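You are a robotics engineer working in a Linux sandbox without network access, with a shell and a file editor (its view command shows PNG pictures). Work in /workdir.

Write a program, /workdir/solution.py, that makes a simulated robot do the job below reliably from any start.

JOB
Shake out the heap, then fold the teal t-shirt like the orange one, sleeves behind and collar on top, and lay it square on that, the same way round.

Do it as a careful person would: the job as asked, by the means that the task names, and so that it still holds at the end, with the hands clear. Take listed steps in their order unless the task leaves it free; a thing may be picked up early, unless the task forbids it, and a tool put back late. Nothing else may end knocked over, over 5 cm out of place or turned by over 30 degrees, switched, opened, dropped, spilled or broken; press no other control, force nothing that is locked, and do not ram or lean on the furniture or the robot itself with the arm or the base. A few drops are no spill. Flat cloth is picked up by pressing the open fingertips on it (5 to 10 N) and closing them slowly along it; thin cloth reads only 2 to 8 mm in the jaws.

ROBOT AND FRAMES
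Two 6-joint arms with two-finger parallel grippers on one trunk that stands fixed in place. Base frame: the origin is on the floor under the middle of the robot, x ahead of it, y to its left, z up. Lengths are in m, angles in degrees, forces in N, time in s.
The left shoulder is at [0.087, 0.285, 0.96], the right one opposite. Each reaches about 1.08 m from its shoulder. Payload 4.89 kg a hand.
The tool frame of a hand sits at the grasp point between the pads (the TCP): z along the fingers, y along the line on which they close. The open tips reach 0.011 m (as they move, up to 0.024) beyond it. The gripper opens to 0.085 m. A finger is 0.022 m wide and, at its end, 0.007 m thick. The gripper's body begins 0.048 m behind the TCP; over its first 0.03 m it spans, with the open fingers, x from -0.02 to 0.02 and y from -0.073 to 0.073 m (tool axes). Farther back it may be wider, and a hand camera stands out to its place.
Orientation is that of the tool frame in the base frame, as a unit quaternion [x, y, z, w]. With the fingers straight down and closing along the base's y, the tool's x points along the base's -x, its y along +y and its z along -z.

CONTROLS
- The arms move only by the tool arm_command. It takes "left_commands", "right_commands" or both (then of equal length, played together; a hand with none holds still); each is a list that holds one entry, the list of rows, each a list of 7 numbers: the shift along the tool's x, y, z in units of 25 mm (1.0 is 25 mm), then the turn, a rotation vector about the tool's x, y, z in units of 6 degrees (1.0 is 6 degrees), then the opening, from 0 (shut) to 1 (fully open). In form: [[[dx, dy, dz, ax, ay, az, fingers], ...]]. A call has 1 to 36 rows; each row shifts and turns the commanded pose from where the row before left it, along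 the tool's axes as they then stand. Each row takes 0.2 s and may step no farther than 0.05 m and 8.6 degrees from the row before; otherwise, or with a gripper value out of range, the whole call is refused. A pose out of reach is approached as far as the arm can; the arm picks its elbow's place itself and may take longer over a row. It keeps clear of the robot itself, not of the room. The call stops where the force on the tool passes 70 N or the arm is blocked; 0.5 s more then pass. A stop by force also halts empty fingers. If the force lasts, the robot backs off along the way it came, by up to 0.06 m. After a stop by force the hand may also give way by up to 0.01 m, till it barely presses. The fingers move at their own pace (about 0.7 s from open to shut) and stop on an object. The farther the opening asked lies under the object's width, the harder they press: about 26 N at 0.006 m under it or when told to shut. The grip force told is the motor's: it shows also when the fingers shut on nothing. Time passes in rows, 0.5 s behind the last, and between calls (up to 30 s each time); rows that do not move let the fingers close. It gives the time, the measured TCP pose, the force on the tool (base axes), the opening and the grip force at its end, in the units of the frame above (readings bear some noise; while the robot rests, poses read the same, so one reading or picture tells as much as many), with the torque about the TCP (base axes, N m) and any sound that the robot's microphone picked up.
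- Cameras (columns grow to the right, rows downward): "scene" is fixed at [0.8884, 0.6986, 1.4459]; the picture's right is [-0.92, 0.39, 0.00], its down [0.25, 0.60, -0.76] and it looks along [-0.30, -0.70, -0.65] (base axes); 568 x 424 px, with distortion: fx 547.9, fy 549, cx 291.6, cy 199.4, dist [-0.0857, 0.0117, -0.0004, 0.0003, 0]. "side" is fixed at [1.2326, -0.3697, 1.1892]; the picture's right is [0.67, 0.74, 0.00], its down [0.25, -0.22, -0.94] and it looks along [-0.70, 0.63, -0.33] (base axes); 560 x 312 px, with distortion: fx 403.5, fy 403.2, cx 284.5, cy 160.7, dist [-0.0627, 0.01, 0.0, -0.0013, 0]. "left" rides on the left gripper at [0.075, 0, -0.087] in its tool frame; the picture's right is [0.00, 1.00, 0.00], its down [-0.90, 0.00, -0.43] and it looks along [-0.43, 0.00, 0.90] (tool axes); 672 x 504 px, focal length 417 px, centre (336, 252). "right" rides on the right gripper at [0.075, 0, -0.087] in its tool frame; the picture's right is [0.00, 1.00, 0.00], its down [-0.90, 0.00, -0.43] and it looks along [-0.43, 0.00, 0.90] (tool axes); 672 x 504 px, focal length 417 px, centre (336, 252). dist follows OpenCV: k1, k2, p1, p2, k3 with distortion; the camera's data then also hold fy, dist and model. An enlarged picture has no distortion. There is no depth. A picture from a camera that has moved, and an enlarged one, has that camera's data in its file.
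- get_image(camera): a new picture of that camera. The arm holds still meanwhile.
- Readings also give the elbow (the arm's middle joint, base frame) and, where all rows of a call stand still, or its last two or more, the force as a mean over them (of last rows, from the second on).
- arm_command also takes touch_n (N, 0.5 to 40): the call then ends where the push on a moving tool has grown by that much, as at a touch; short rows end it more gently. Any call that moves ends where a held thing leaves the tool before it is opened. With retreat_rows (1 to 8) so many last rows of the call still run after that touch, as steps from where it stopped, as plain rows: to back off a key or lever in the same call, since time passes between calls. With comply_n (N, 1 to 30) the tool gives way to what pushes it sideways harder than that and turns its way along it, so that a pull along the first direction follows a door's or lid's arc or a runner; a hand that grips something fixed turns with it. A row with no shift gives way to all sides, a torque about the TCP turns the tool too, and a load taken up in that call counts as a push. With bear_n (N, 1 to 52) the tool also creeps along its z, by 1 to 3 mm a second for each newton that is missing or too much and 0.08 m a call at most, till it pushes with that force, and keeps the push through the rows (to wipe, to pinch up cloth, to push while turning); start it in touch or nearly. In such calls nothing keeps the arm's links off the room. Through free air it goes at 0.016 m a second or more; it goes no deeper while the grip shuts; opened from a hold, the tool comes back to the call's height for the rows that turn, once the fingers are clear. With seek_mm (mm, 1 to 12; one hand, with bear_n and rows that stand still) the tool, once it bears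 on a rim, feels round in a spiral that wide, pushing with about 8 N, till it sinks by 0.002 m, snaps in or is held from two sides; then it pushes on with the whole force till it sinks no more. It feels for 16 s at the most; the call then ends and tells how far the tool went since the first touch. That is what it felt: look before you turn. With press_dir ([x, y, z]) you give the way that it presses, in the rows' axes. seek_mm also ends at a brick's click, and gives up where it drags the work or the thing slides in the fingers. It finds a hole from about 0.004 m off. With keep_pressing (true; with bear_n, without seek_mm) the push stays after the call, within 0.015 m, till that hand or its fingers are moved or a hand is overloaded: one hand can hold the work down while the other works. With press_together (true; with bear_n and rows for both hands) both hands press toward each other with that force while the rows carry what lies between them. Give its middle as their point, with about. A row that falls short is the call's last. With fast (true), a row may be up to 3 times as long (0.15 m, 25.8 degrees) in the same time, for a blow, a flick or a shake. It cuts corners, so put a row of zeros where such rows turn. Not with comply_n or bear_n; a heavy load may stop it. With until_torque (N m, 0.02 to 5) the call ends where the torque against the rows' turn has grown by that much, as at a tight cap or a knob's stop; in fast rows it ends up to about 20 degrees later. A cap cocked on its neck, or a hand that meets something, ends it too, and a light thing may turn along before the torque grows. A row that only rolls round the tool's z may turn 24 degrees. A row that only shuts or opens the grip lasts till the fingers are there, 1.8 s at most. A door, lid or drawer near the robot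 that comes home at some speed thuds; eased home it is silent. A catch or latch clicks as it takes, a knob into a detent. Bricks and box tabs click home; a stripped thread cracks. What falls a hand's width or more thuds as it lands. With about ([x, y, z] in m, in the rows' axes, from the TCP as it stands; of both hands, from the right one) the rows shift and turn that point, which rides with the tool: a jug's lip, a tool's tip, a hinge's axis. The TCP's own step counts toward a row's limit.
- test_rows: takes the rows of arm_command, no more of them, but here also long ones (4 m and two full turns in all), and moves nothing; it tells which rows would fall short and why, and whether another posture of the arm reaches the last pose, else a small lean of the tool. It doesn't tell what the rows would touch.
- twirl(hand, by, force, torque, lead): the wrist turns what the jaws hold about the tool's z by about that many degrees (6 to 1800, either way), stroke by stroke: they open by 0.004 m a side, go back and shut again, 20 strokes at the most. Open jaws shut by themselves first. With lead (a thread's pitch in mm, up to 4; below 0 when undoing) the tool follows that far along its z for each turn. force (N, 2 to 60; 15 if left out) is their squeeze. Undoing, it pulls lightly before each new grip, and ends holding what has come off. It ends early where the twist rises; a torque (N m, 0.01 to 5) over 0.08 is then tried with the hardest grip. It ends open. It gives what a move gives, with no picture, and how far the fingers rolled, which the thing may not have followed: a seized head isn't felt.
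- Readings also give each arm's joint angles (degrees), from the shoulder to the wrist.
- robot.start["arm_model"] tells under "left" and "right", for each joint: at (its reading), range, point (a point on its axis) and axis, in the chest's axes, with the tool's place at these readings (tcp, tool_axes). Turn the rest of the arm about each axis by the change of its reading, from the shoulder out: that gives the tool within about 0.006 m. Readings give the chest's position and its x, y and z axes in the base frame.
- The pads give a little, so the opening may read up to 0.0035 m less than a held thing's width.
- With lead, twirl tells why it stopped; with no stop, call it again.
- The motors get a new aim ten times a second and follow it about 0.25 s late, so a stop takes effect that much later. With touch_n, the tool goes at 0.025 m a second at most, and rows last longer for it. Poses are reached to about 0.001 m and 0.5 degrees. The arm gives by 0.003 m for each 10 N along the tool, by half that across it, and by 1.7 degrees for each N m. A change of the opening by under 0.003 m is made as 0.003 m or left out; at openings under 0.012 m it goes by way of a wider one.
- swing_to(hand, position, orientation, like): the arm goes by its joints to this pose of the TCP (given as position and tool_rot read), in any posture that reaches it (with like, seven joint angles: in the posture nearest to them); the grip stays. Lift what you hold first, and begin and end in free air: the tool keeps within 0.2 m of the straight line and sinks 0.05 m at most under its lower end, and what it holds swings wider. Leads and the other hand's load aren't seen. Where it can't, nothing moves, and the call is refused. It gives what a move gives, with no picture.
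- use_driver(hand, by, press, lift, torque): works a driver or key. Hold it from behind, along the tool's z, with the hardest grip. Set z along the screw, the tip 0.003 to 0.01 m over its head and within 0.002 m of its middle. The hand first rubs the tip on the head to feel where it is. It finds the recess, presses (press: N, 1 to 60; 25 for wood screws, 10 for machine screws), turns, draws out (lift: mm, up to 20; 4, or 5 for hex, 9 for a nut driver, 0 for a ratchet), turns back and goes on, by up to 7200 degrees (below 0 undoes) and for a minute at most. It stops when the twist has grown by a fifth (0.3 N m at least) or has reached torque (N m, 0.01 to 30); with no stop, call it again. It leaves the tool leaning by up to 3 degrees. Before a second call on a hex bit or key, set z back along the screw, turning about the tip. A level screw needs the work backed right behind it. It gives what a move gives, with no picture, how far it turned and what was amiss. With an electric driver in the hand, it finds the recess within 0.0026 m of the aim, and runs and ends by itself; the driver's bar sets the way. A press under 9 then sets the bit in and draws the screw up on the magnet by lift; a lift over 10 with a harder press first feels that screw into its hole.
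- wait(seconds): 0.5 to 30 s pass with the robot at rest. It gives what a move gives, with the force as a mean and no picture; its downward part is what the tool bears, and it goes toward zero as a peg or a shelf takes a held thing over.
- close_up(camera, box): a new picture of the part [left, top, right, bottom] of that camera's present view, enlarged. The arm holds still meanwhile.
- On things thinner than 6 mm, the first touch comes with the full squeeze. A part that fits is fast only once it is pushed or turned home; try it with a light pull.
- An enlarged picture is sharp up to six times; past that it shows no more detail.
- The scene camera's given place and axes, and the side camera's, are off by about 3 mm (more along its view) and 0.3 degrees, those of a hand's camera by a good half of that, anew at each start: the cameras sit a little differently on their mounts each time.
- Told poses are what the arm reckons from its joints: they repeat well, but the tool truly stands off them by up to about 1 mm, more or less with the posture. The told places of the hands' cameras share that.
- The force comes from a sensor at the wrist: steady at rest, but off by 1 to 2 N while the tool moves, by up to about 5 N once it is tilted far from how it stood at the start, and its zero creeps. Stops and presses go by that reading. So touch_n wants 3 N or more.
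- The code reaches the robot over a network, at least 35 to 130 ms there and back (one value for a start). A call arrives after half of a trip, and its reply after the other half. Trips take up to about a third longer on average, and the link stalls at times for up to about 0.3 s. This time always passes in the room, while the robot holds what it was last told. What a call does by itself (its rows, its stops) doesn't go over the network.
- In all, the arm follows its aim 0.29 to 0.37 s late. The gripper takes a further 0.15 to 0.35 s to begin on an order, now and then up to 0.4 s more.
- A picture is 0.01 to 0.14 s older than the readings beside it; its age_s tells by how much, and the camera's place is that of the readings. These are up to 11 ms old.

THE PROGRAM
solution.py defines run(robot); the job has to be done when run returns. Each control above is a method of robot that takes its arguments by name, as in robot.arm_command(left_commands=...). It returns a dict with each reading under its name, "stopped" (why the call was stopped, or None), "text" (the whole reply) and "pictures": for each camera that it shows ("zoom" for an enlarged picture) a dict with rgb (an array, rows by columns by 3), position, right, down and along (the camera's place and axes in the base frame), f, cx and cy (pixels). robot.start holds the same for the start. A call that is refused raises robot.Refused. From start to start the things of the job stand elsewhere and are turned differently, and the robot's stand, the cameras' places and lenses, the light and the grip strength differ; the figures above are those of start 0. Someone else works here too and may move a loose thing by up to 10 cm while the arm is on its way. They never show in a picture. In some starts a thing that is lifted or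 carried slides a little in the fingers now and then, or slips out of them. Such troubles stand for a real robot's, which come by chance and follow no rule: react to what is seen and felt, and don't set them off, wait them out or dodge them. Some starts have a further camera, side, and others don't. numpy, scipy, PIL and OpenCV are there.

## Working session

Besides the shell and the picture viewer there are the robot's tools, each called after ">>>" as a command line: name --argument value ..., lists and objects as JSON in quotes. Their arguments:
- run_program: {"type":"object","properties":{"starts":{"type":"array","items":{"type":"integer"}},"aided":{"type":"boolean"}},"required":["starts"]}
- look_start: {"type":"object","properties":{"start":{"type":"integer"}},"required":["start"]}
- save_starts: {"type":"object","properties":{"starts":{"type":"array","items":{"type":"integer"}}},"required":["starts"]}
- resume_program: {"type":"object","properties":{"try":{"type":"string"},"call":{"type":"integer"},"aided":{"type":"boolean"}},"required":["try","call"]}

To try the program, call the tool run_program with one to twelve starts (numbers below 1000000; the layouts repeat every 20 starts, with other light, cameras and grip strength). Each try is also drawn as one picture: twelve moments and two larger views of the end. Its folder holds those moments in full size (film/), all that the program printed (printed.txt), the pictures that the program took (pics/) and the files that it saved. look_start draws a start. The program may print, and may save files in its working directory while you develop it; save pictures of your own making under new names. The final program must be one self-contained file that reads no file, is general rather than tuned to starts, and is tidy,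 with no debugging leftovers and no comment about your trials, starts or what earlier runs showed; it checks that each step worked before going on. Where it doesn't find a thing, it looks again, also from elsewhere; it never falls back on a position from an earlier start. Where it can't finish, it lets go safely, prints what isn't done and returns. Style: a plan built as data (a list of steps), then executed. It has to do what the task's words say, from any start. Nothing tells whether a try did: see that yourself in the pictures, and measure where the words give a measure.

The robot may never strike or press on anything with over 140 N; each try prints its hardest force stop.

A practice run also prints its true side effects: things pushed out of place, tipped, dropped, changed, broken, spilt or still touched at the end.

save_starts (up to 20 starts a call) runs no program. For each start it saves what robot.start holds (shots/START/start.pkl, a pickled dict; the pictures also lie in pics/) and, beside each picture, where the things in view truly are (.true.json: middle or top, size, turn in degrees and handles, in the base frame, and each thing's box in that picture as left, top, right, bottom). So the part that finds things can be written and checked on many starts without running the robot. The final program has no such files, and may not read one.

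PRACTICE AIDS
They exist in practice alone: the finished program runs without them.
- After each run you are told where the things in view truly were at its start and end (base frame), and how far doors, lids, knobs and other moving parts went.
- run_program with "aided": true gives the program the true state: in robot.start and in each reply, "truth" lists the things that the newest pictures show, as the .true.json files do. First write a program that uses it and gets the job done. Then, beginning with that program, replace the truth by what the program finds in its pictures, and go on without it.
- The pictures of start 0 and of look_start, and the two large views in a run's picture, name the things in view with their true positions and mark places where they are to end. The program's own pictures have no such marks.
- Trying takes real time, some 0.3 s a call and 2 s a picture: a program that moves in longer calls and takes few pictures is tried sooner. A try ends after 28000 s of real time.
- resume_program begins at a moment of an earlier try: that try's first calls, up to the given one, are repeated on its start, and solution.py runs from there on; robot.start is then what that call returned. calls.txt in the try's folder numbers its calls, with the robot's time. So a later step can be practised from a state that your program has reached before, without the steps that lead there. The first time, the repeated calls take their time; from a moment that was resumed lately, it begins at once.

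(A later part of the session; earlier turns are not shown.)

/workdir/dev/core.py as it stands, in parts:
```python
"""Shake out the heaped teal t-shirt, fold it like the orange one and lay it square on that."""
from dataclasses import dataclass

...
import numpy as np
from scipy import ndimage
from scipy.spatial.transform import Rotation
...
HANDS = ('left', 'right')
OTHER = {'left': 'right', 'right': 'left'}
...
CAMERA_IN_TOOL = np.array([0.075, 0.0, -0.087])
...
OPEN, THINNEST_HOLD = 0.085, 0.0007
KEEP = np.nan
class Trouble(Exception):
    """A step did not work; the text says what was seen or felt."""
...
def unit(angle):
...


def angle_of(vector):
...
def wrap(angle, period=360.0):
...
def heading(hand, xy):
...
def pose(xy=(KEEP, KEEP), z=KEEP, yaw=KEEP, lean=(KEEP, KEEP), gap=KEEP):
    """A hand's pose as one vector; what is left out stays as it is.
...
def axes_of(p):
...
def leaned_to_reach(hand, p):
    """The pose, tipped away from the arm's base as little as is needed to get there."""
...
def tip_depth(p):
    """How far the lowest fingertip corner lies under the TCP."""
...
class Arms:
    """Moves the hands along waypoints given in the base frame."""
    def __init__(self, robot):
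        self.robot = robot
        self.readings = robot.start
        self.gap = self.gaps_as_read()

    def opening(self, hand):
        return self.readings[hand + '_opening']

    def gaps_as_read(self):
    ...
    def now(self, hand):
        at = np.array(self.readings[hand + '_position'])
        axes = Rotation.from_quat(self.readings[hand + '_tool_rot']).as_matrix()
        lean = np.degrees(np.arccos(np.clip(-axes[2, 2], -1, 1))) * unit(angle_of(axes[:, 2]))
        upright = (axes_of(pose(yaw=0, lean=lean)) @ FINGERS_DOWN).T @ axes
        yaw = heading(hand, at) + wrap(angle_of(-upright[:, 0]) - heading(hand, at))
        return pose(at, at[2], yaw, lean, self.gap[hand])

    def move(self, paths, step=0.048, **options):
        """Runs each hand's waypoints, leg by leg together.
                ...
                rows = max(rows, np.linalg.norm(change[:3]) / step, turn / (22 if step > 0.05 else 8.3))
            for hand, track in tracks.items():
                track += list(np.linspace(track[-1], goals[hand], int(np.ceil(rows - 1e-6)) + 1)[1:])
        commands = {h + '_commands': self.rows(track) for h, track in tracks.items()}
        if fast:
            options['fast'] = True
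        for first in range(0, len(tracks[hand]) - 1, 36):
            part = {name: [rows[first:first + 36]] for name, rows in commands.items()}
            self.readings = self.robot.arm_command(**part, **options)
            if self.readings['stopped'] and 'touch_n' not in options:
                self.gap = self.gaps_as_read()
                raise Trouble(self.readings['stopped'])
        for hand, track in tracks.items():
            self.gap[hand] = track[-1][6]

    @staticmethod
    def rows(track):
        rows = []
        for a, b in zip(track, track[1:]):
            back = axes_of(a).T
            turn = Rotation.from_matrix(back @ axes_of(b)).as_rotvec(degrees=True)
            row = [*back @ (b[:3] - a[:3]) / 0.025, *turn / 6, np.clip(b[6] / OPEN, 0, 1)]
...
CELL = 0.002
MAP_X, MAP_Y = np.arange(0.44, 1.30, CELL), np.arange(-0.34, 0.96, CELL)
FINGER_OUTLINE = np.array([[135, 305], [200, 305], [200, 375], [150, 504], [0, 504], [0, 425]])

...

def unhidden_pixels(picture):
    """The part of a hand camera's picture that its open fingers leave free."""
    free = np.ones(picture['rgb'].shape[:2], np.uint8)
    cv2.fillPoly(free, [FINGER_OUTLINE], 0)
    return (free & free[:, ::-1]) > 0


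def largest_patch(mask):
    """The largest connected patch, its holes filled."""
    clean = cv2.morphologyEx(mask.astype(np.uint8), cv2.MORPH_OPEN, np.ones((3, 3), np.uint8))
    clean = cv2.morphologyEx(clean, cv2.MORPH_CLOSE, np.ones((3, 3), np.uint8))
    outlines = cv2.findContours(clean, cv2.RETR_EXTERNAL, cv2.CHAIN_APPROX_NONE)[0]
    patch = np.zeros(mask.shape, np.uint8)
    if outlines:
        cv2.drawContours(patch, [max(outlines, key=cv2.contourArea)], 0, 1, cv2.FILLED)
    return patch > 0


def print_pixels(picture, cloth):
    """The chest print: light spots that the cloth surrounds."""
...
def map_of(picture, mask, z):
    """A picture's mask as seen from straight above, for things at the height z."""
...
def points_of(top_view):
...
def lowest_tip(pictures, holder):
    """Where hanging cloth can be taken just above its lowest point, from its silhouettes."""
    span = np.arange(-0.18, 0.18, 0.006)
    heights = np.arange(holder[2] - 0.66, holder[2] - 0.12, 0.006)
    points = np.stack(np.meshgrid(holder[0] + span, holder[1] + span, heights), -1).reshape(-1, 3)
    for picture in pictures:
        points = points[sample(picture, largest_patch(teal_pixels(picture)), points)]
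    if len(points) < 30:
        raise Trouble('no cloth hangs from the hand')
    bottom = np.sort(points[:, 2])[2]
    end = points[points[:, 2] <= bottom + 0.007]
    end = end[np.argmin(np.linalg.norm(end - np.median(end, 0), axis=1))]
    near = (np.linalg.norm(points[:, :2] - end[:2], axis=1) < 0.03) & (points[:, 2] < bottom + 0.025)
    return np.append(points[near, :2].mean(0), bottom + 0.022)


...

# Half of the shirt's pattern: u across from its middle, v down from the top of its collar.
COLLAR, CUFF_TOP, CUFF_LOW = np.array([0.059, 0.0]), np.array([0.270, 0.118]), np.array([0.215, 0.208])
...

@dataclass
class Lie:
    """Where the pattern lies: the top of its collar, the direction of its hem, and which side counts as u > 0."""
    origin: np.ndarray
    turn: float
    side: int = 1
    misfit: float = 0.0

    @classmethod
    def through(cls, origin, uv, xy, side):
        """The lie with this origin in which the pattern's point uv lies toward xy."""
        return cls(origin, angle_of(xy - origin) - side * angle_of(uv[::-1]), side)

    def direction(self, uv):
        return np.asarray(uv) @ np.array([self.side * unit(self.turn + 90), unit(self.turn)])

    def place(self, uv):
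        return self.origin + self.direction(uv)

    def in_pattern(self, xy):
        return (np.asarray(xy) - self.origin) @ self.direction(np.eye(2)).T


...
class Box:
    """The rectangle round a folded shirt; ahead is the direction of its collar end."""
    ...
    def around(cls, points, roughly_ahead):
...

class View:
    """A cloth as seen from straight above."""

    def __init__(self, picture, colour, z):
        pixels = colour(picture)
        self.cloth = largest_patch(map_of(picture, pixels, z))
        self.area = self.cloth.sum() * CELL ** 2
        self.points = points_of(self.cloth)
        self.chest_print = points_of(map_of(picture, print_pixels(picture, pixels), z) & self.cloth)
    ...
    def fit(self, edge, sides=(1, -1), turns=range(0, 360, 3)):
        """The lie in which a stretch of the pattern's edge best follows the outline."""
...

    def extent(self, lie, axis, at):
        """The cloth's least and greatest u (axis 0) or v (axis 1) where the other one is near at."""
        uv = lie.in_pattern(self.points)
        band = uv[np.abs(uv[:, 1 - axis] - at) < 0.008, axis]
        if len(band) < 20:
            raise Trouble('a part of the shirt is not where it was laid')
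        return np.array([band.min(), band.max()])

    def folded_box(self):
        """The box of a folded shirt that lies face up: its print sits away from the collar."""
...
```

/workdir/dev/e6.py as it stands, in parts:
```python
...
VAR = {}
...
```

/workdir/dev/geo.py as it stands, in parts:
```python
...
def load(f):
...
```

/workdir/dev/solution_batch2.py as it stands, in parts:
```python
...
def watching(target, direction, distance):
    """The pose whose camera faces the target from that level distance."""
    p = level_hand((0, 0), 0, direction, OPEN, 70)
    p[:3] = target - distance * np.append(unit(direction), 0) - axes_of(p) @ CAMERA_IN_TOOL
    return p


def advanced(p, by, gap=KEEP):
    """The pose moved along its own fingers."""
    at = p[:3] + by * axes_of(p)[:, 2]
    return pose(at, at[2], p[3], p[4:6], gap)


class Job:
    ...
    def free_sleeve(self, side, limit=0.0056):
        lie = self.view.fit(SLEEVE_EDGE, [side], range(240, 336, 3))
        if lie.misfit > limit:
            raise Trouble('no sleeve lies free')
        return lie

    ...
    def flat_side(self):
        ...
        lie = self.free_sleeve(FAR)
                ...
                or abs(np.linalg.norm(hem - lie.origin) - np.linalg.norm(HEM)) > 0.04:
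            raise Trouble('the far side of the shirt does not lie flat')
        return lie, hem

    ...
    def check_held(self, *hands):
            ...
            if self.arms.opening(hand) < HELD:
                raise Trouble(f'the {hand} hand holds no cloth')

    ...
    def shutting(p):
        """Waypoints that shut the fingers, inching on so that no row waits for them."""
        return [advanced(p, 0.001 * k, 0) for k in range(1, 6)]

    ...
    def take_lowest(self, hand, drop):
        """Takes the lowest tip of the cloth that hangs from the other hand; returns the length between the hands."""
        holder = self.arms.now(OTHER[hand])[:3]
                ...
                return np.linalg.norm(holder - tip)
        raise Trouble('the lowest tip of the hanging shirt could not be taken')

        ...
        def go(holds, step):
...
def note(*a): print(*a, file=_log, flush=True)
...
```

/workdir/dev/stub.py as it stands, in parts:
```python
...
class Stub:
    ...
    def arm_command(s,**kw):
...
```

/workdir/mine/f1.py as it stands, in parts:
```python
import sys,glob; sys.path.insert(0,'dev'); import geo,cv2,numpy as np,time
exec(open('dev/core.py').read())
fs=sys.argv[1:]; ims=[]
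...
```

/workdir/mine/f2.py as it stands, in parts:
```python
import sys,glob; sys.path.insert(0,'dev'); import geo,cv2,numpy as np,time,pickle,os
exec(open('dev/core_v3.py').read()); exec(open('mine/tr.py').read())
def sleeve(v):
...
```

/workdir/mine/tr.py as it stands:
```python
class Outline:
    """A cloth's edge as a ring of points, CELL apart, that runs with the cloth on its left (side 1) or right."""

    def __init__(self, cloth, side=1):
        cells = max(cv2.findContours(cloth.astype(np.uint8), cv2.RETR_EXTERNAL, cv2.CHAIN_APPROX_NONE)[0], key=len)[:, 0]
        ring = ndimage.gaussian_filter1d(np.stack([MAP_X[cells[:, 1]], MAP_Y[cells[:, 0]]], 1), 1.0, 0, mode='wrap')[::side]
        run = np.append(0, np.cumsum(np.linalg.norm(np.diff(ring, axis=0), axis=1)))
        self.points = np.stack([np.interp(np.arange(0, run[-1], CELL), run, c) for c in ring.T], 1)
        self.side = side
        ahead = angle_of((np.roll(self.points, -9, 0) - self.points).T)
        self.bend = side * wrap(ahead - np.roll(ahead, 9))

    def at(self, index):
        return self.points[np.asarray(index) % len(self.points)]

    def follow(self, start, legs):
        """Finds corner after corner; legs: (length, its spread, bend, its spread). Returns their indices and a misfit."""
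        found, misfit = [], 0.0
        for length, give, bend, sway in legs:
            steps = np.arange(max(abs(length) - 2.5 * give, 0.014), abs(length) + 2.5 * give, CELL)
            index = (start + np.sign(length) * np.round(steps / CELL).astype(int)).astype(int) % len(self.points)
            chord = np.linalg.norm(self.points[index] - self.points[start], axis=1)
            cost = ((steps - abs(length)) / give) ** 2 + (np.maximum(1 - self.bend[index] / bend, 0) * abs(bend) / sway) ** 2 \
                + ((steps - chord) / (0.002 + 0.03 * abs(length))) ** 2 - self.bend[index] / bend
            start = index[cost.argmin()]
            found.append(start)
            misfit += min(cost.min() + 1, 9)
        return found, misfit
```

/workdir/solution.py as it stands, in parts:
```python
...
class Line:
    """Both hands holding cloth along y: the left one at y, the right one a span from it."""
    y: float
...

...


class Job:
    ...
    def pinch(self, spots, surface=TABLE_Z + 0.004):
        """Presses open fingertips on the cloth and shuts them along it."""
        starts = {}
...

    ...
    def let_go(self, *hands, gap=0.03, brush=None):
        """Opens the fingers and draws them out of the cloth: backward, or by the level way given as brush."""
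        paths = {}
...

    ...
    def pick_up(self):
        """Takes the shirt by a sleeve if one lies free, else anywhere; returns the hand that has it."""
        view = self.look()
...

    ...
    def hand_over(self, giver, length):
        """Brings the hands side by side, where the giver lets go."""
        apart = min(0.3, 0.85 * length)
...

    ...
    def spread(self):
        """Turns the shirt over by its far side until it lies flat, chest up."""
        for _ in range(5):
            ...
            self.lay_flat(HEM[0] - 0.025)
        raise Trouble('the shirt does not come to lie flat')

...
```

View /workdir/mine/m.png

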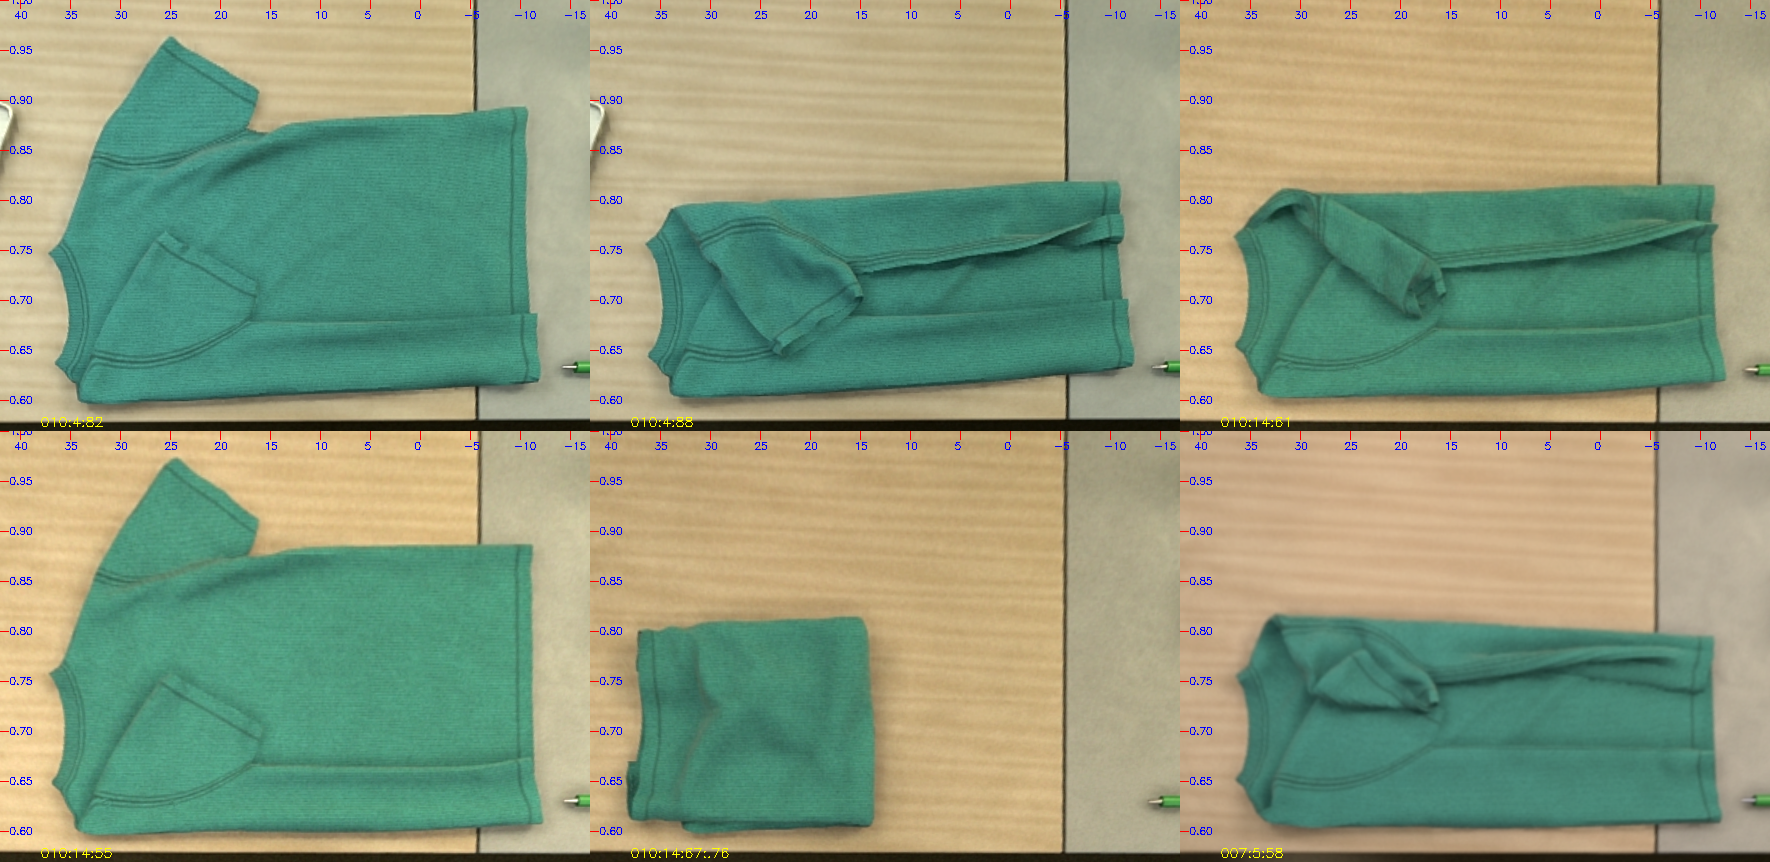

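```bash
cd /workdir; python3 - <<'E'
s=open('dev/core_v3.py').read()
s=s.replace("""        self.gap = self.gaps_as_read()

    def opening""","""        self.gap = self.gaps_as_read()
        self.yaw = {h: 0.0 for h in HANDS}

    def opening""")
s=s.replace("""        yaw = heading(hand, at) + wrap(angle_of(-upright[:, 0]) - heading(hand, at))
""","""        yaw = self.yaw[hand] + wrap(angle_of(-upright[:, 0]) - self.yaw[hand])
""")
s=s.replace("""            self.readings = self.robot.arm_command(**part, **options)
            if self.readings['stopped'] and 'touch_n' not in options:
                self.gap = self.gaps_as_read()
                raise Trouble(self.readings['stopped'])
        for hand, track in tracks.items():
            self.gap[hand] = track[-1][6]
""","""            self.readings = self.robot.arm_command(**part, **options)
            for hand, track in tracks.items():
                nearest = min(track[first:first + 37], key=lambda p: self.distance(hand, p))
                self.yaw[hand] = nearest[3]
            if self.readings['stopped'] and 'touch_n' not in options:
                self.gap = self.gaps_as_read()
                raise Trouble(self.readings['stopped'])
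        for hand, track in tracks.items():
            self.gap[hand] = track[-1][6]

    def distance(self, hand, p):
        return np.linalg.norm(p[:3] - self.readings[hand + '_position']) + 0.001 * abs(wrap(p[3] - self.now(hand)[3]))
""")
a=s.index('FINGER_OUTLINE ='); s=s[:a]+s[s.index('\n',a)+1:]
a=s.index('def unhidden_pixels'); s=s[:a]+s[s.index('def largest_patch'):]
s=s.replace("""    for picture in pictures:
        points = points[""","""    if len(pictures) == 1:
        points = points[np.abs((points - holder)[:, :2] @ unit(angle_of(pictures[0]['along']))) < 0.01]
    for picture in pictures:
        points = points[""")
s=s.replace("""Where hanging cloth can be taken just above its lowest point, from its silhouettes.\"\"\"""","""Where hanging cloth can be taken just above its lowest point, from its silhouettes.

    One picture gives no depth, so the cloth is then taken to hang straight under its holder.
    \"\"\"""")
a=s.index("# Half of the shirt's pattern"); b=s.index('@dataclass\nclass Lie')
s=s[:a]+'''# The shirt's pattern: u runs across from its middle, v down from the tips of its collar.
COLLAR, CUFF, HEM = np.array([0.059, 0.0]), np.array([0.270, 0.118]), np.array([0.167, 0.475])
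# Its edge from corner to corner: how far along (and how much that may vary), how sharp a bend (and ditto).
CUFF_TO_ARMPIT = [(0.10, 0.013, 72, 15), (0.042, 0.016, -65, 20)]
CUFF_TO_COLLAR = [(-0.238, 0.018, 40, 14), (-0.06, 0.02, -10, 6), (-0.06, 0.02, 38, 16)]
ARMPIT_TO_HEM = [(0.27, 0.02, 80, 15)]
NEAR, FAR = -1, 1


'''+s[b:]
s=s.replace("    side: int = 1\n    misfit: float = 0.0\n","    side: int = FAR\n")
a=s.index('class View:'); b=s.index('    def extent')
s=s[:a]+'''class Outline:
    """A cloth's edge as a ring of evenly spaced points; on the given side it runs from the collar to the hem."""

    def __init__(self, cloth, side):
        cells = max(cv2.findContours(cloth.astype(np.uint8), cv2.RETR_EXTERNAL, cv2.CHAIN_APPROX_NONE)[0], key=len)[:, 0]
        ring = np.stack([MAP_X[cells[:, 1]], MAP_Y[cells[:, 0]]], 1)[::-side]
        ring = ndimage.gaussian_filter1d(ring, 1.0, 0, mode='wrap')
        run = np.append(0, np.cumsum(np.linalg.norm(np.diff(ring, axis=0), axis=1)))
        self.points = np.stack([np.interp(np.arange(0, run[-1], CELL), run, c) for c in ring.T], 1)
        ahead = angle_of((np.roll(self.points, -9, 0) - self.points).T)
        self.bend = side * wrap(np.roll(ahead, 9) - ahead)
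        self.side = side

    def at(self, index, further=0.0):
        return self.points[np.round(np.asarray(index) + further / CELL).astype(int) % len(self.points)]

    def corners(self):
        return np.nonzero((self.bend == ndimage.maximum_filter1d(self.bend, 15, mode='wrap')) & (self.bend > 40))[0]

    def follow(self, start, legs):
        """Finds corner after corner of the pattern's edge; returns their indices and how badly they fit."""
        found, misfit = [], 0.0
        for length, give, bend, sway in legs:
            run = np.arange(max(abs(length) - 2.5 * give, 0.014), abs(length) + 2.5 * give, CELL)
            index = start + np.round(np.sign(length) * run / CELL).astype(int)
            sharpness = self.bend[index % len(self.bend)] / bend
            detour = run - np.linalg.norm(self.at(index) - self.at(start), axis=1)
            cost = (((run - abs(length)) / give) ** 2 + (np.maximum(1 - sharpness, 0) * bend / sway) ** 2
                    + (detour / (0.002 + 0.03 * abs(length))) ** 2 + 1 - sharpness)
            start = index[cost.argmin()]
            found.append(start)
            misfit += min(cost.min(), 9)
        return found, misfit


class Sleeve:
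    """One side of the shirt, traced along the outline from a corner that is taken for the top of its cuff."""

    def __init__(self, outline, cuff):
        self.outline, self.cuff = outline, cuff
        (self.cuff_low, armpit), under = outline.follow(cuff, CUFF_TO_ARMPIT)
        (self.neck, _, across), over = outline.follow(cuff, CUFF_TO_COLLAR)
        (self.hem,), self.hem_misfit = outline.follow(armpit, ARMPIT_TO_HEM)
        self.misfit = under + over + min(((outline.bend[cuff] - 80) / 15) ** 2, 9)
        self.lie = Lie.through(outline.at([self.neck, across]).mean(0), CUFF, outline.at(cuff), outline.side)

    def shoulder_spot(self, u):
        """Where to pinch the shoulder, that far from the shirt's middle."""
        edge = self.outline.at(np.interp(u, (COLLAR[0], CUFF[0]), (self.neck, self.cuff)))
        return edge + self.lie.direction((0, 0.022))

    def lies_flat(self):
        """Whether the side runs straight down to a square hem; the lie is then set by that corner."""
        lie = Lie.through(self.lie.origin, HEM, self.outline.at(self.hem), self.lie.side)
        hem = lie.in_pattern(self.outline.at(self.hem, np.arange(0.008, 0.22, CELL)))[:, 1]
        note('    flat', round(self.hem_misfit, 1), np.round([hem[0], np.ptp(hem[:50]), np.ptp(hem)], 3))
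        flat = self.hem_misfit < 3 and hem[0] > HEM[1] - 0.025 and np.ptp(hem[:50]) < 0.015 and np.ptp(hem) < 0.028
        if flat:
            self.lie = lie
        return flat


class View:
    """A cloth as seen from straight above."""

    def __init__(self, picture, colour, z):
        pixels = colour(picture)
        self.cloth = largest_patch(map_of(picture, pixels, z))
        self.area = self.cloth.sum() * CELL ** 2
        self.points = points_of(self.cloth)
        self.chest_print = points_of(map_of(picture, print_pixels(picture, pixels), z) & self.cloth)

    @property
    def face_up(self):
        return len(self.chest_print) * CELL ** 2 > 0.001

    def free_sleeve(self, sides, hem_toward=0.0, within=180.0):
        """The sleeve that shows best in the outline, of a shirt whose hem lies roughly that way; or None."""
        outlines = [Outline(self.cloth, side) for side in sides]
        sleeves = [Sleeve(outline, corner) for outline in outlines for corner in outline.corners()]
        sleeves = [s for s in sleeves if s.misfit < 12 and abs(wrap(s.lie.turn - hem_toward)) <= within]
        return min(sleeves, key=lambda s: s.misfit, default=None)

    def outermost(self, near, outward, within):
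        """The cloth's outermost point in a direction, close to where a corner is expected."""
        points = self.points[np.linalg.norm(self.points - near, axis=1) < within]
        if len(points) < 20:
            raise Trouble('a corner of the shirt is not where its outline puts it')
        out = points @ outward
        return points[out > out.max() - 0.003].mean(0)

    def innermost(self, least_x):
        """The point that lies deepest inside the part of the cloth beyond that x."""
        depth = ndimage.distance_transform_edt(self.cloth & (MAP_X[:, None] > least_x))
        return points_of(depth == depth.max())[0]

'''+s[b:]
open('dev/core.py','w').write(s)
E
cat > dev/job.py <<'E'


# ------------------------------------------------------------------ the job

TABLE_Z, TABLE_EDGE, PILE_TOP = 0.74, 0.58, 0.785
OVERHEAD = pose((0.655, 0.16), 1.315, 0, (0, 0), OPEN)
OVER_PILE = pose((0.655, 0.56), 1.315, 0, (0, 0), OPEN)
RIGHT_ASIDE = pose((0.55, -0.20), 1.00, 0, (0, 0), OPEN)
HANG_AT, HANG_Z = {'left': (0.74, 0.20), 'right': (0.76, 0.05)}, 1.48
LOOK_FROM = {'left': -60.0, 'right': 75.0}
TAKE_FROM = {'left': -15.0, 'right': 30.0}
SIDE = {'left': 1, 'right': -1}
PINCH_GAP = 0.042
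DIAGONAL = 0.445
SLEEVE_HOLD, SHOULDER_FOLD, HEM_FOLD = 0.195, 0.112, 0.097
BUNDLE_AT = np.array([0.75, 0.10])


def level_hand(at, z, direction, gap=KEEP, lean=78):
    return pose(at, z, direction, lean * unit(direction), gap)


def watching(target, direction, distance):
    """The pose whose camera faces the target from that level distance."""
    p = level_hand((0, 0), 0, direction, OPEN, 70)
    p[:3] = target - distance * np.append(unit(direction), 0) - axes_of(p) @ CAMERA_IN_TOOL
    return p


def first_watch(hand):
    return watching(np.append(HANG_AT[OTHER[hand]], HANG_Z - 0.36), LOOK_FROM[hand], 0.42)


def advanced(p, by, gap=KEEP):
    """The pose moved along its own fingers."""
    at = p[:3] + by * axes_of(p)[:, 2]
    return pose(at, at[2], p[3], p[4:6], gap)


def raised(p, by):
    return p + pose((0, 0), by, 0, (0, 0), 0)


def resting(p, surface):
    """The pose at the height where its lowest fingertip touches the surface."""
    return pose(p[:2], surface + tip_depth(p), p[3], p[4:6], p[6])


def shutting(p):
    """Waypoints that shut the fingers, inching on so that no row waits for them."""
    return [advanced(p, 0.001 * k, 0) for k in range(1, 6)]


@dataclass
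class Line:
    """Both hands holding cloth along y: the left one at y, the right one a span from it."""
    y: float
    span: float

    def at(self, x, height, lean, left_ahead=(0, 0)):
        return {'left': pose((x + left_ahead[0], self.y), TABLE_Z + height + left_ahead[1], -90, (lean, 0)),
                'right': pose((x, self.y - self.span), TABLE_Z + height, 90, (lean, 0))}


class Job:
    def __init__(self, robot):
        self.arms = Arms(robot)
        self.view = self.pile = self.lie = self.collar_y = None

    # ---- looking

    def look(self, z=TABLE_Z + 0.004, places=(OVERHEAD, OVER_PILE), colour=teal_pixels):
        """Looks down from one place after another till the cloth is in view."""
        for place in places:
            aside = {} if self.arms.holds('right') else {'right': [RIGHT_ASIDE]}
            self.arms.move({'left': [place], **aside}, step=0.13)
            self.view = View(self.arms.picture('left'), colour, z)
            if self.view.area > 0.015:
                return self.view
        raise Trouble('the shirt is not in view')

    def see_pile(self):
        view = self.look(PILE_TOP - 0.005, (OVER_PILE, OVERHEAD), orange_pixels)
        self.pile = view.folded_box()
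        self.collar_y = min(0.38, view.points[:, 1].min() - 0.025)

    def see_sleeve(self, side):
        sleeve = self.look().free_sleeve([side], -90 - 30 * side * (side == NEAR), 45)
        if not sleeve:
            raise Trouble('no sleeve lies free')
        return sleeve

    def see_flat_shirt(self):
        sleeve = self.view.free_sleeve([FAR], -90, 45)
        if not (sleeve and self.view.face_up and sleeve.lies_flat()):
            raise Trouble('the shirt does not lie flat')
        return sleeve

    def see_one_side_folded(self):
        sleeve = self.see_sleeve(FAR)
        if self.view.face_up or not sleeve.lies_flat():
            raise Trouble('the shirt does not lie flat on its chest')
        folds = [-self.view.extent(sleeve.lie, 0, v)[0] for v in (0.07, 0.25, 0.43)]
        note('    folds', np.round(folds, 3), sleeve.lie)
        if np.abs(np.array(folds) - 0.103).max() > 0.022:
            raise Trouble('the first side is not folded straight')
        self.lie = sleeve.lie
        return sleeve

    def see_folded(self, thickness, ahead, length):
        """The box of the shirt, which has to fill a rectangle of that length and the pile's width."""
        view = self.look(TABLE_Z + thickness)
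        box = Box.around(view.points, ahead)
        note('    box', np.round([*box.middle, box.ahead, box.length, box.width, view.area / (box.length * box.width)], 3).tolist())
        if abs(box.length - length) > 0.035 or abs(box.width - 0.21) > 0.035 or view.area < 0.8 * box.length * box.width:
            raise Trouble('the folds do not lie square')
        return box

    # ---- taking hold, carrying and letting go

    def check_held(self, *hands, trouble=Trouble):
        for hand in hands:
            if not self.arms.holds(hand):
                raise trouble(f'the {hand} hand holds no cloth')

    def come_down(self, poses):
        self.arms.move({h: [raised(p, by) for by in (0.08, 0.081, 0.02, 0)] for h, p in poses.items()},
                       step=(0.12, 0.12, 0.03, 0.02))

    def pinch(self, spots, surface=TABLE_Z + 0.004):
        """Presses open fingertips on the cloth and shuts them along it."""
        usual = pose(z=surface + 0.025, lean=(0, 0), gap=PINCH_GAP)
        self.come_down({h: resting(leaned_to_reach(h, np.where(np.isnan(p), usual, p)), surface + 0.002) for h, p in spots.items()})
        paths = {}
        for hand in spots:
            p = self.arms.now(hand)
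            inching = 0.0004 * unit(p[3])
            paths[hand] = [p] * 4 + [pose(p[:2] + k * inching, gap=p[6] * max(0, 1 - k / 5)) for k in range(1, 9)]
        self.arms.move(paths, bear_n=7)
        self.check_held(*spots, trouble=Missed)

    def scoop(self, edges, depth, surface=TABLE_Z):
        """Slides a finger under an edge of the folded shirt and shuts on all its layers; the poses lean inward."""
        starts, paths = {}, {}
        for hand, p in edges.items():
            def inside(by, gap, clear):
                return resting(pose(p[:2] + by * unit(angle_of(p[4:6])), 0, p[3], p[4:6], gap), surface + clear)
            starts[hand], under, shut = inside(-0.008, 0.06, 0.001), inside(depth + 0.012, 0.06, 0.001), inside(depth, 0.008, 0.002)
            paths[hand] = [*np.linspace(under, shut, 5), *shutting(raised(shut, 0.004))]
        self.come_down(starts)
        self.arms.move(paths, step=0.012)
        self.check_held(*edges, trouble=Missed)

    def carry(self, holds, step=0.048):
        self.arms.move({h: [p[h] for p in holds] for h in holds[0]}, step)
        self.check_held(*holds[0])

    def let_go(self, *hands, gap=0.03, brush=None):
        """Opens the fingers and draws them out of the cloth: backward, or by the level way given as brush."""
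        paths = {}
        for hand in hands:
            p = self.arms.now(hand)
            out = -0.04 * axes_of(p)[:, 2] if brush is None else np.append(brush, 0.002)
            paths[hand] = [pose(p[:2] + k * out[:2], p[2] + k * out[2], gap=gap) for k in (0.04, 0.08, 0.12, 0.16, 0.6, 1)]
            paths[hand].append(pose(z=p[2] + out[2] + 0.048))
        self.arms.move(paths)

    def come_clear(self):
        """After a mishap: a hand that alone has the shirt keeps it, else both let go."""
        holding = [h for h in HANDS if self.arms.holds(h)]
        if holding == ['right'] or (holding == ['left'] and self.arms.now('left')[2] > TABLE_Z + 0.1):
            self.let_go(OTHER[holding[0]], gap=OPEN)
        else:
            self.let_go(*HANDS, gap=0.06)

    # ---- shaking out

    def pick_up(self):
        """Takes the shirt by a sleeve if one lies free, else anywhere; returns the hand that has it."""
        for hand in HANDS:
            if self.arms.holds(hand) and (hand == 'left' or self.arms.now(hand)[2] > TABLE_Z + 0.1):
                return hand
        view = self.look()
        sleeve = view.free_sleeve([NEAR, FAR])
        if sleeve and view.area > 0.05 and sleeve.shoulder_spot(SLEEVE_HOLD)[0] > TABLE_EDGE + 0.025:
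            if self.arms.holds('right'):
                self.let_go('right', gap=OPEN)
                self.arms.move({'right': [RIGHT_ASIDE]}, step=0.13)
            self.pinch({'left': pose(sleeve.shoulder_spot(SLEEVE_HOLD), yaw=wrap(sleeve.lie.turn + 45, 180) - 45)})
            return 'left'
        if self.arms.holds('right'):
            return 'right'
        camera = self.arms.now('left')[:2] - [CAMERA_IN_TOOL[0], 0]
        spot = camera + (view.points.mean(0) - camera) * 0.93
        hand = 'left' if spot[1] > 0.35 else 'right'
        watch = {OTHER[hand]: [first_watch(OTHER[hand])]}
        if view.area < 0.04:
            grip = leaned_to_reach(hand, pose(spot, TABLE_Z + 0.085, heading(hand, spot), (0, 0), OPEN))
            self.arms.move({hand: [advanced(grip, -0.11, OPEN)], **watch}, step=0.12)
            self.arms.move({hand: [grip] + shutting(grip)})
        if not self.arms.holds(hand):
            spot = view.innermost(TABLE_EDGE + 0.01)
            on_pile = np.linalg.norm(spot - self.pile.middle) < 0.17
            self.arms.move(watch, step=0.12)
            self.pinch({hand: pose(spot, yaw=heading(hand, spot))}, (PILE_TOP if on_pile else TABLE_Z) + 0.025)
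        return hand

    def hang_from(self, hand):
        up = pose(z=max(self.arms.now(hand)[2], TABLE_Z + 0.25))
        hanging = level_hand(HANG_AT[hand], HANG_Z, heading(hand, HANG_AT[hand]), lean=85)
        other = OTHER[hand]
        self.arms.move({hand: [up, hanging], other: [pose(gap=OPEN), first_watch(other)]}, step=(0.048, 0.08))
        self.check_held(hand)

    def take_lowest(self, hand):
        """Takes the lowest tip of the cloth that hangs from the other hand; returns the length between the hands."""
        holder = self.arms.now(OTHER[hand])[:3]
        for attempt in range(3):
            if attempt:
                self.arms.move({hand: [advanced(self.arms.now(hand), -0.12, OPEN), first_watch(hand)]}, step=(0.04, 0.1))
            pictures = [self.arms.picture(hand)]
            rough = np.append(holder[:2], lowest_tip(pictures, holder)[2])
            for direction in np.linspace(LOOK_FROM[hand], TAKE_FROM[hand], 3)[1:]:
                self.arms.move({hand: [watching(rough, direction, 0.30)]}, step=0.1)
                pictures.append(self.arms.picture(hand))
            tip = lowest_tip(pictures, holder) + attempt * np.append(0.015 * unit(TAKE_FROM[hand]), 0.012)
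            grip = leaned_to_reach(hand, level_hand(tip, tip[2], TAKE_FROM[hand], OPEN))
            self.arms.move({hand: [raised(advanced(grip, -0.09), -0.03), grip] + shutting(grip)})
            self.check_held(OTHER[hand])
            if self.arms.holds(hand):
                return np.linalg.norm(holder - tip)
        self.arms.move({hand: [advanced(self.arms.now(hand), -0.12, OPEN)]})
        self.carry([{OTHER[hand]: pose((0.78, 0.14), TABLE_Z + 0.09, 0, (0, 0))}])
        self.let_go(OTHER[hand], gap=OPEN)
        raise Trouble('the lowest tip of the hanging shirt could not be taken')

    def hand_over(self, giver, length):
        """Brings the hands side by side, where the giver lets go."""
        apart = min(0.3, 0.85 * length)
        paths = {h: [pose((0.75, 0.12 + SIDE[h] * apart / 2), 1.36)] for h in HANDS}
        back = -0.10 * unit(self.arms.now(giver)[3])
        paths[giver] += [pose(paths[giver][0][:2] + back * k, gap=OPEN) for k in (0.02, 0.04, 0.06, 0.08, 1)]
        self.arms.move(paths)

    def open_heap(self):
        """Works the hands to opposite corners and lays the shirt down stretched; the right hand keeps its hold."""
        holder = self.pick_up()
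        for turn in range(4):
            self.hang_from(holder)
            length = self.take_lowest(OTHER[holder])
            note('    length', round(length, 3))
            if length >= DIAGONAL or turn == 3:
                break
            self.hand_over(holder, length)
            holder = OTHER[holder]
        half = min(0.485 * length, 0.24)
        middle, ways = min(0.14, self.collar_y - half), {'left': 0, 'right': 20}
        self.carry([{h: pose((x, middle + SIDE[h] * half), TABLE_Z + height, ways[h], lean * unit(ways[h])) for h in HANDS}
                    for x, height, lean in [(0.60, 0.42, 50), (0.57, 0.33, 40), (0.885, 0.05, 25)]])
        self.let_go('left', gap=0.05)

    # ---- spreading

    def lift_line(self, shoulder_u, hem_u, longest):
        """Lifts the shirt by the shoulder and the hem that the hands hold, and draws it taut."""
        apart = np.linalg.norm(self.arms.now('left')[:2] - self.arms.now('right')[:2])
        line = Line(self.collar_y - np.interp(shoulder_u, (COLLAR[0], CUFF[0]), (0, CUFF[1])) - 0.022, min(apart + 0.005, longest - 0.05))
        height = hem_u + CUFF[0] + 0.06
        self.carry([{h: pose(z=TABLE_Z + 0.10) for h in HANDS}, line.at(0.82, height, 10, (0, shoulder_u - hem_u))], (0.048, 0.07))
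        self.arms.move({'right': [pose((0.82, line.y - longest))]}, step=0.005, touch_n=3)
        self.check_held(*HANDS)
        note('    span', round(line.span, 3), round(line.y - self.arms.now('right')[1], 3))
        line.span = line.y - self.arms.now('right')[1] - 0.008
        return line, height

    def draw_out(self, line, top, extra, body, end):
        """Lays the hanging shirt down from its lower edge on, drawing it toward the robot."""
        path = [(1.02, top - 0.01, 90), (0.93, body + 0.04, 90), (end + 0.045, 0.06, 135), (end, 0.036, 170)]
        self.carry([line.at(x, height, 40, extra * unit(slant)) for x, height, slant in path])
        self.let_go(*HANDS)

    def shake_and_lay(self, hem_u):
        line, top = self.lift_line(SLEEVE_HOLD, hem_u, 0.405)
        extra = SLEEVE_HOLD - hem_u
        swings = [(0.05, 0.05), (-0.04, 0), (0.05, 0.05), (-0.04, 0), (0, 0)]
        self.carry([line.at(0.86 + dx, top + dz, 10, (0, extra)) for dx, dz in swings], 0.14)
        self.arms.picture('scene')
        self.draw_out(line, top, extra, hem_u + HEM[0], 0.585)

    def pinch_side(self, lie, shoulder, hem):
        self.pinch({'left': pose(shoulder, yaw=wrap(lie.turn)), 'right': pose(hem, yaw=min(wrap(lie.turn + 180), 100))})

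    def shake_out(self):
        """Shakes the shirt by its free sleeve and the hem corner that the right hand still holds."""
        sleeve = self.see_sleeve(NEAR)
        self.check_held('right')
        self.pinch({'left': pose(sleeve.shoulder_spot(SLEEVE_HOLD), yaw=wrap(sleeve.lie.turn))})
        self.shake_and_lay(HEM[0] - 0.015)

    def spread(self):
        """Turns the shirt over by its far side until it lies flat, chest up."""
        for _ in range(5):
            sleeve = self.see_sleeve(FAR)
            if sleeve.lies_flat() and self.view.face_up:
                return
            lie = sleeve.lie
            corner = self.view.outermost(lie.place(HEM), lie.direction((0.5, 0.87)), 0.2)
            corner = sleeve.outline.at(sleeve.hem) if sleeve.hem_misfit < 3 else corner
            self.pinch_side(lie, sleeve.shoulder_spot(SLEEVE_HOLD), corner - lie.direction((0.025, 0.02)))
            self.shake_and_lay(HEM[0] - 0.03)
        raise Trouble('the shirt does not come to lie flat')

    # ---- folding

    def fold_first_side(self):
        """Lifts the far fold line, so that the sleeve drops behind, and lays the shirt on its chest."""
        sleeve = self.see_flat_shirt()
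        hem = sleeve.outline.at(sleeve.hem, HEM[0] - HEM_FOLD) - sleeve.lie.direction((0, 0.015))
        self.pinch_side(sleeve.lie, sleeve.shoulder_spot(SHOULDER_FOLD), hem)
        line, top = self.lift_line(SHOULDER_FOLD, HEM_FOLD, 0.455)
        self.draw_out(line, top, SHOULDER_FOLD - HEM_FOLD, HEM_FOLD + HEM[0], 0.62)

    def fold_over(self, ends, heights):
        """Carries what each hand holds over in an arc of that height."""
        starts = {h: self.arms.now(h) for h in ends}
        holds = []
        for angle in np.linspace(0, 180, 9)[1:]:
            part = np.repeat([(1 - unit(angle)[0]) / 2, angle / 180, KEEP], [2, 4, 1])
            holds.append({h: raised(p + part * (ends[h] - p), heights[h] * unit(angle)[1]) for h, p in starts.items()})
        self.carry(holds, 0.04)

    def fold_second_side(self):
        sleeve = self.see_one_side_folded()
        lie, outline = sleeve.lie, sleeve.outline
        along = angle_of(outline.at(sleeve.cuff_low) - outline.at(sleeve.cuff))
        cuff = outline.at(sleeve.cuff, VAR['cuff']) + 0.02 * unit(along - 90)
        self.pinch({'left': pose(cuff, yaw=wrap(along + 90) - 90, gap=0.034),
                    'right': pose(outline.at(sleeve.hem) - lie.direction((VAR['hem_in'], 0.013)), yaw=wrap(lie.turn + 180), gap=0.034)})
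        held = {'left': CUFF - 0.02 * unit(31) + VAR['cuff'] * unit(121), 'right': HEM - [VAR['hem_in'], 0.013]}
        folds = {'left': SHOULDER_FOLD + 0.002, 'right': HEM_FOLD - 0.006}
        ends, heights = {}, {}
        for hand, (u, v) in held.items():
            lean = 0 if VAR['brush'] else 50
            yaw = wrap(lie.turn + {'left': -25, 'right': 180}[hand]) if VAR['brush'] else self.arms.now(hand)[3]
            v = v if hand == 'left' else lie.in_pattern(self.arms.now(hand)[:2])[1]
            clear = 0.018 if not VAR['brush'] else {'left': 0.016, 'right': 0.01}[hand]
            ends[hand] = resting(pose(lie.place((2 * folds[hand] - u, v)), 0, yaw, (lean, 0), 0.03), TABLE_Z + clear)
            heights[hand] = VAR['arc'] * (u - folds[hand])
        self.fold_over(ends, heights)
        self.arms.picture('scene')
        self.let_go(*HANDS, brush=lie.direction((-0.05, 0)) if VAR['brush'] else None)

    def fold_hem_up(self):
        box = self.see_folded(0.007, self.lie.turn + 180, HEM[1])
        lie = Lie(box.place(box.length / 2), box.ahead + 180)
        (low, high), shoulders = self.view.extent(lie, 0, 0.44), self.view.extent(lie, 0, 0.08)
        spots, ends = {}, {}
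        for hand, u in {'left': high - 0.022, 'right': low + 0.022}.items():
            yaw, hem = wrap(box.ahead - 90), self.view.extent(lie, 1, u)[1]
            spots[hand] = pose(lie.place((u, hem - 0.02)), yaw=yaw, lean={'left': (0, 0), 'right': (35, 0)}[hand], gap=0.034)
            target = lie.place((u + shoulders.mean() - (low + high) / 2, 0.044))
            ends[hand] = resting(pose(target, 0, yaw, {'left': (0, -30), 'right': (35, 0)}[hand], 0.03), TABLE_Z + 0.018)
        self.pinch(spots, TABLE_Z + 0.007)
        self.fold_over(ends, {h: 0.13 for h in HANDS})
        self.let_go(*HANDS)

    def turn_over(self):
        """Lifts the folded shirt by its open end and lays it down chest up, its collar away from the robot."""
        box = self.see_folded(0.012, self.lie.turn + 180, 0.245)
        lie, bar = Lie(box.place(box.length / 2), box.ahead + 180), wrap(box.ahead - 90)
        side = VAR['flip'] == 'side'
        v = 0.05 if side else VAR['v']
        low, high = self.view.extent(lie, 0, 0.06)
        if side:
            self.scoop({'left': pose(lie.place((high, v)), 0, bar - 90, -42 * unit(bar)),
                        'right': pose(lie.place((low, v)), 0, bar + 90, 45 * unit(bar))}, 0.02)
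        else:
            self.pinch({'left': pose(lie.place((high - 0.025, v)), yaw=bar - 180, gap=VAR['gap']),
                        'right': pose(lie.place((low + 0.025, v)), yaw=bar, lean=25 * unit(bar), gap=VAR['gap'])}, TABLE_Z + 0.012)
        starts = {h: self.arms.now(h) for h in HANDS}
        half = np.linalg.norm(starts['left'][:2] - starts['right'][:2]) / 2 + 0.003
        first, hang = (starts['left'][:2] + starts['right'][:2]) / 2, box.length - v
        final = np.clip(self.pile.ahead, -15, 15) * 0

        def hold(middle, height, direction, flipped):
            inward = 45 if side else 15
            return {h: pose(middle + SIDE[h] * half * unit(direction), TABLE_Z + height,
                            starts[h][3] + direction - bar + side * SIDE[h] * flipped, -SIDE[h] * inward * unit(direction)) for h in HANDS}
        back, ahead = lie.direction((0, 1)), unit(final)
        fold = BUNDLE_AT - box.length / 2 * ahead
        up = [hold(first + back * hang * (1 - unit(a)[0]) * 0.8, 0.035 + (hang + 0.02) * unit(a)[1], bar, a) for a in (25, 55, 90)]
        self.carry(up, 0.04)
        self.arms.picture('scene')
        over = first + 0.8 * hang * back
        self.carry([hold(over + part * (fold - over), hang + 0.06, bar + part * (final + 90 - bar), 90) for part in (0.25, 0.5, 0.75, 1)], 0.04)
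        self.arms.picture('scene')
        floor = 0.035 if side else 0.047
        self.carry([hold(fold + ahead * hang * -unit(a)[0], floor + (hang - 0.025) * unit(a)[1], final + 90, a) for a in (105, 130, 155, 180)], 0.035)
        self.arms.picture('scene')
        self.let_go(*HANDS, gap=0.035, brush=None if side else 0.055 * ahead)

    # ---- onto the pile

    def lay_on_pile(self):
        """Takes the folded shirt by its left edge and draws it onto the pile, its other edge trailing."""
        self.see_pile()
        box, pile, depth = self.see_folded(0.012, 0, 0.245), self.pile, 0.03
        if not self.view.face_up:
            raise Trouble('the folded shirt lies chest down')
        out, left = unit(box.ahead + 90), unit(pile.ahead + 90)
        self.scoop({'left': pose(box.place(0, box.width / 2), 0, box.ahead, -55 * out)}, depth)
        self.arms.picture('scene')
        reach, rise = box.width - depth, VAR['rise']
        run = np.sqrt(reach ** 2 - rise ** 2)
        start, end = box.place(0, -box.width / 2), pile.place(0, -box.width / 2)
        pull = np.linalg.norm(end - start)
        trail = CubicHermiteSpline([0, 1], [start, end], [pull * out, 1.3 * pull * left])
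        holds = []
        for part in np.linspace(0.04, 0.96, 10):
            way = angle_of(trail(part, 1))
            at = trail(part) + run * unit(way)
            floor = np.interp((end - at) @ left, (0.06, 0.2), (PILE_TOP, TABLE_Z))
            holds.append(pose(at, floor + rise + 0.01, way - 90, -55 * unit(way)))
        holds += [pose(end + (reach - back) * left, PILE_TOP + height, pile.ahead, -55 * left) for back, height in [(0.012, 0.055), (0, 0.036)]]
        self.carry([{'left': p} for p in holds[:5]], 0.035)
        self.arms.picture('scene')
        self.carry([{'left': p} for p in holds[5:]], 0.03)
        self.let_go('left', gap=0.035)

    def square_up(self):
        view, pile = self.look(PILE_TOP + 0.012, (OVER_PILE,)), self.pile
        box = Box.around(view.points, pile.ahead)
        off = box.middle - pile.middle
        note('    result', np.round([off @ unit(pile.ahead), off @ unit(pile.ahead + 90), box.ahead - pile.ahead, box.length, box.width, view.area / (box.length * box.width)], 3).tolist(), pile)
        self.arms.move({'left': [watching(np.append(pile.middle, PILE_TOP + 0.2), 0, 0.33) + pose((0, 0), 0, 0, (-35, 0), 0)]}, step=0.13)
        self.arms.picture('left')


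# ------------------------------------------------------------------ the plan

@dataclass
class Step:
    """One step of the plan. It first looks whether the step before it has worked; if not, the plan goes back."""
    what: str
    do: Callable
    back_to: Callable


PLAN = [
    Step('find the pile', Job.see_pile, Job.see_pile),
    Step('open the heap', Job.open_heap, Job.open_heap),
    Step('shake the shirt out', Job.shake_out, Job.open_heap),
    Step('spread it flat', Job.spread, Job.open_heap),
    Step('fold its first side behind', Job.fold_first_side, Job.spread),
    Step('fold its second side behind', Job.fold_second_side, Job.spread),
    Step('fold its hem up', Job.fold_hem_up, Job.spread),
    Step('turn it collar up', Job.turn_over, Job.open_heap),
    Step('lay it on the pile', Job.lay_on_pile, Job.open_heap),
    Step('square it with the pile', Job.square_up, Job.open_heap),
]
MOST_MISHAPS = 20


def execute(job, robot):
    index = mishaps = misses = 0
    while index < len(PLAN) and mishaps < MOST_MISHAPS:
        step = PLAN[index]
        try:
            step.do(job)
            index, misses = index + 1, 0
        except (Trouble, robot.Refused) as trouble:
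            note('TROUBLE', repr(trouble))
            mishaps, misses = mishaps + 1, misses + 1
            with suppress(Trouble, robot.Refused):
                job.come_clear()
            if not isinstance(trouble, Missed) or misses > 2:
                index, misses = [s.do for s in PLAN].index(step.back_to), 0
E
sed -i 's/^from dataclasses import dataclass$/from contextlib import suppress\nfrom dataclasses import dataclass\nfrom typing import Callable/; s/^from scipy import ndimage$/from scipy import ndimage\nfrom scipy.interpolate import CubicHermiteSpline/' dev/core.py; cat dev/kin.py; python3 - <<'E'
import pickle; s=pickle.load(open('/workdir/shots/0/start.pkl','rb')); 
for h in ('left','right'):
    m=s['arm_model'][h]; print(h, [(j.get('at'),j.get('range')) for j in (m['joints'] if 'joints' in m else m)] )
E
```

```text
import numpy as np, pickle
from scipy.spatial.transform import Rotation as Rot
from scipy.optimize import least_squares
M = pickle.load(open('/workdir/shots/0/start.pkl','rb'))['arm_model']
IDX=[0,1,3,4,5,6]
def fk(h,q,pts=False):
    m=M[h]; R=np.eye(3); t=np.zeros(3); P=[]
    for i,a in zip(IDX,q):
        ax=np.array(m['axis'][i]); p=np.array(m['point'][i]); P.append(R@p+t+[0,0,.96])
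        Q=Rot.from_rotvec(ax/np.linalg.norm(ax)*np.radians(a-m['at'][i])).as_matrix()
        t=t+R@(p-Q@p); R=R@Q
    out=R@np.array(m['tcp'])+t+[0,0,.96], R@np.array(m['tool_axes']).T
    return (out,P) if pts else out
def ik(h,p,R,q0=None):
    m=M[h]; lo,hi=np.array(m['range'])[IDX].T
    q0=np.array(m['at'])[IDX] if q0 is None else q0
    def f(q):
        a,A=fk(h,q); return np.r_[a-p,0.2*Rot.from_matrix(A@R.T).as_rotvec()]
    r=least_squares(f,np.clip(q0,lo+.01,hi-.01),bounds=(lo,hi)); return r.x,np.linalg.norm(r.fun)Traceback (most recent call last):
  File "<stdin>", line 3, in <module>
AttributeError: 'str' object has no attribute 'get'
```

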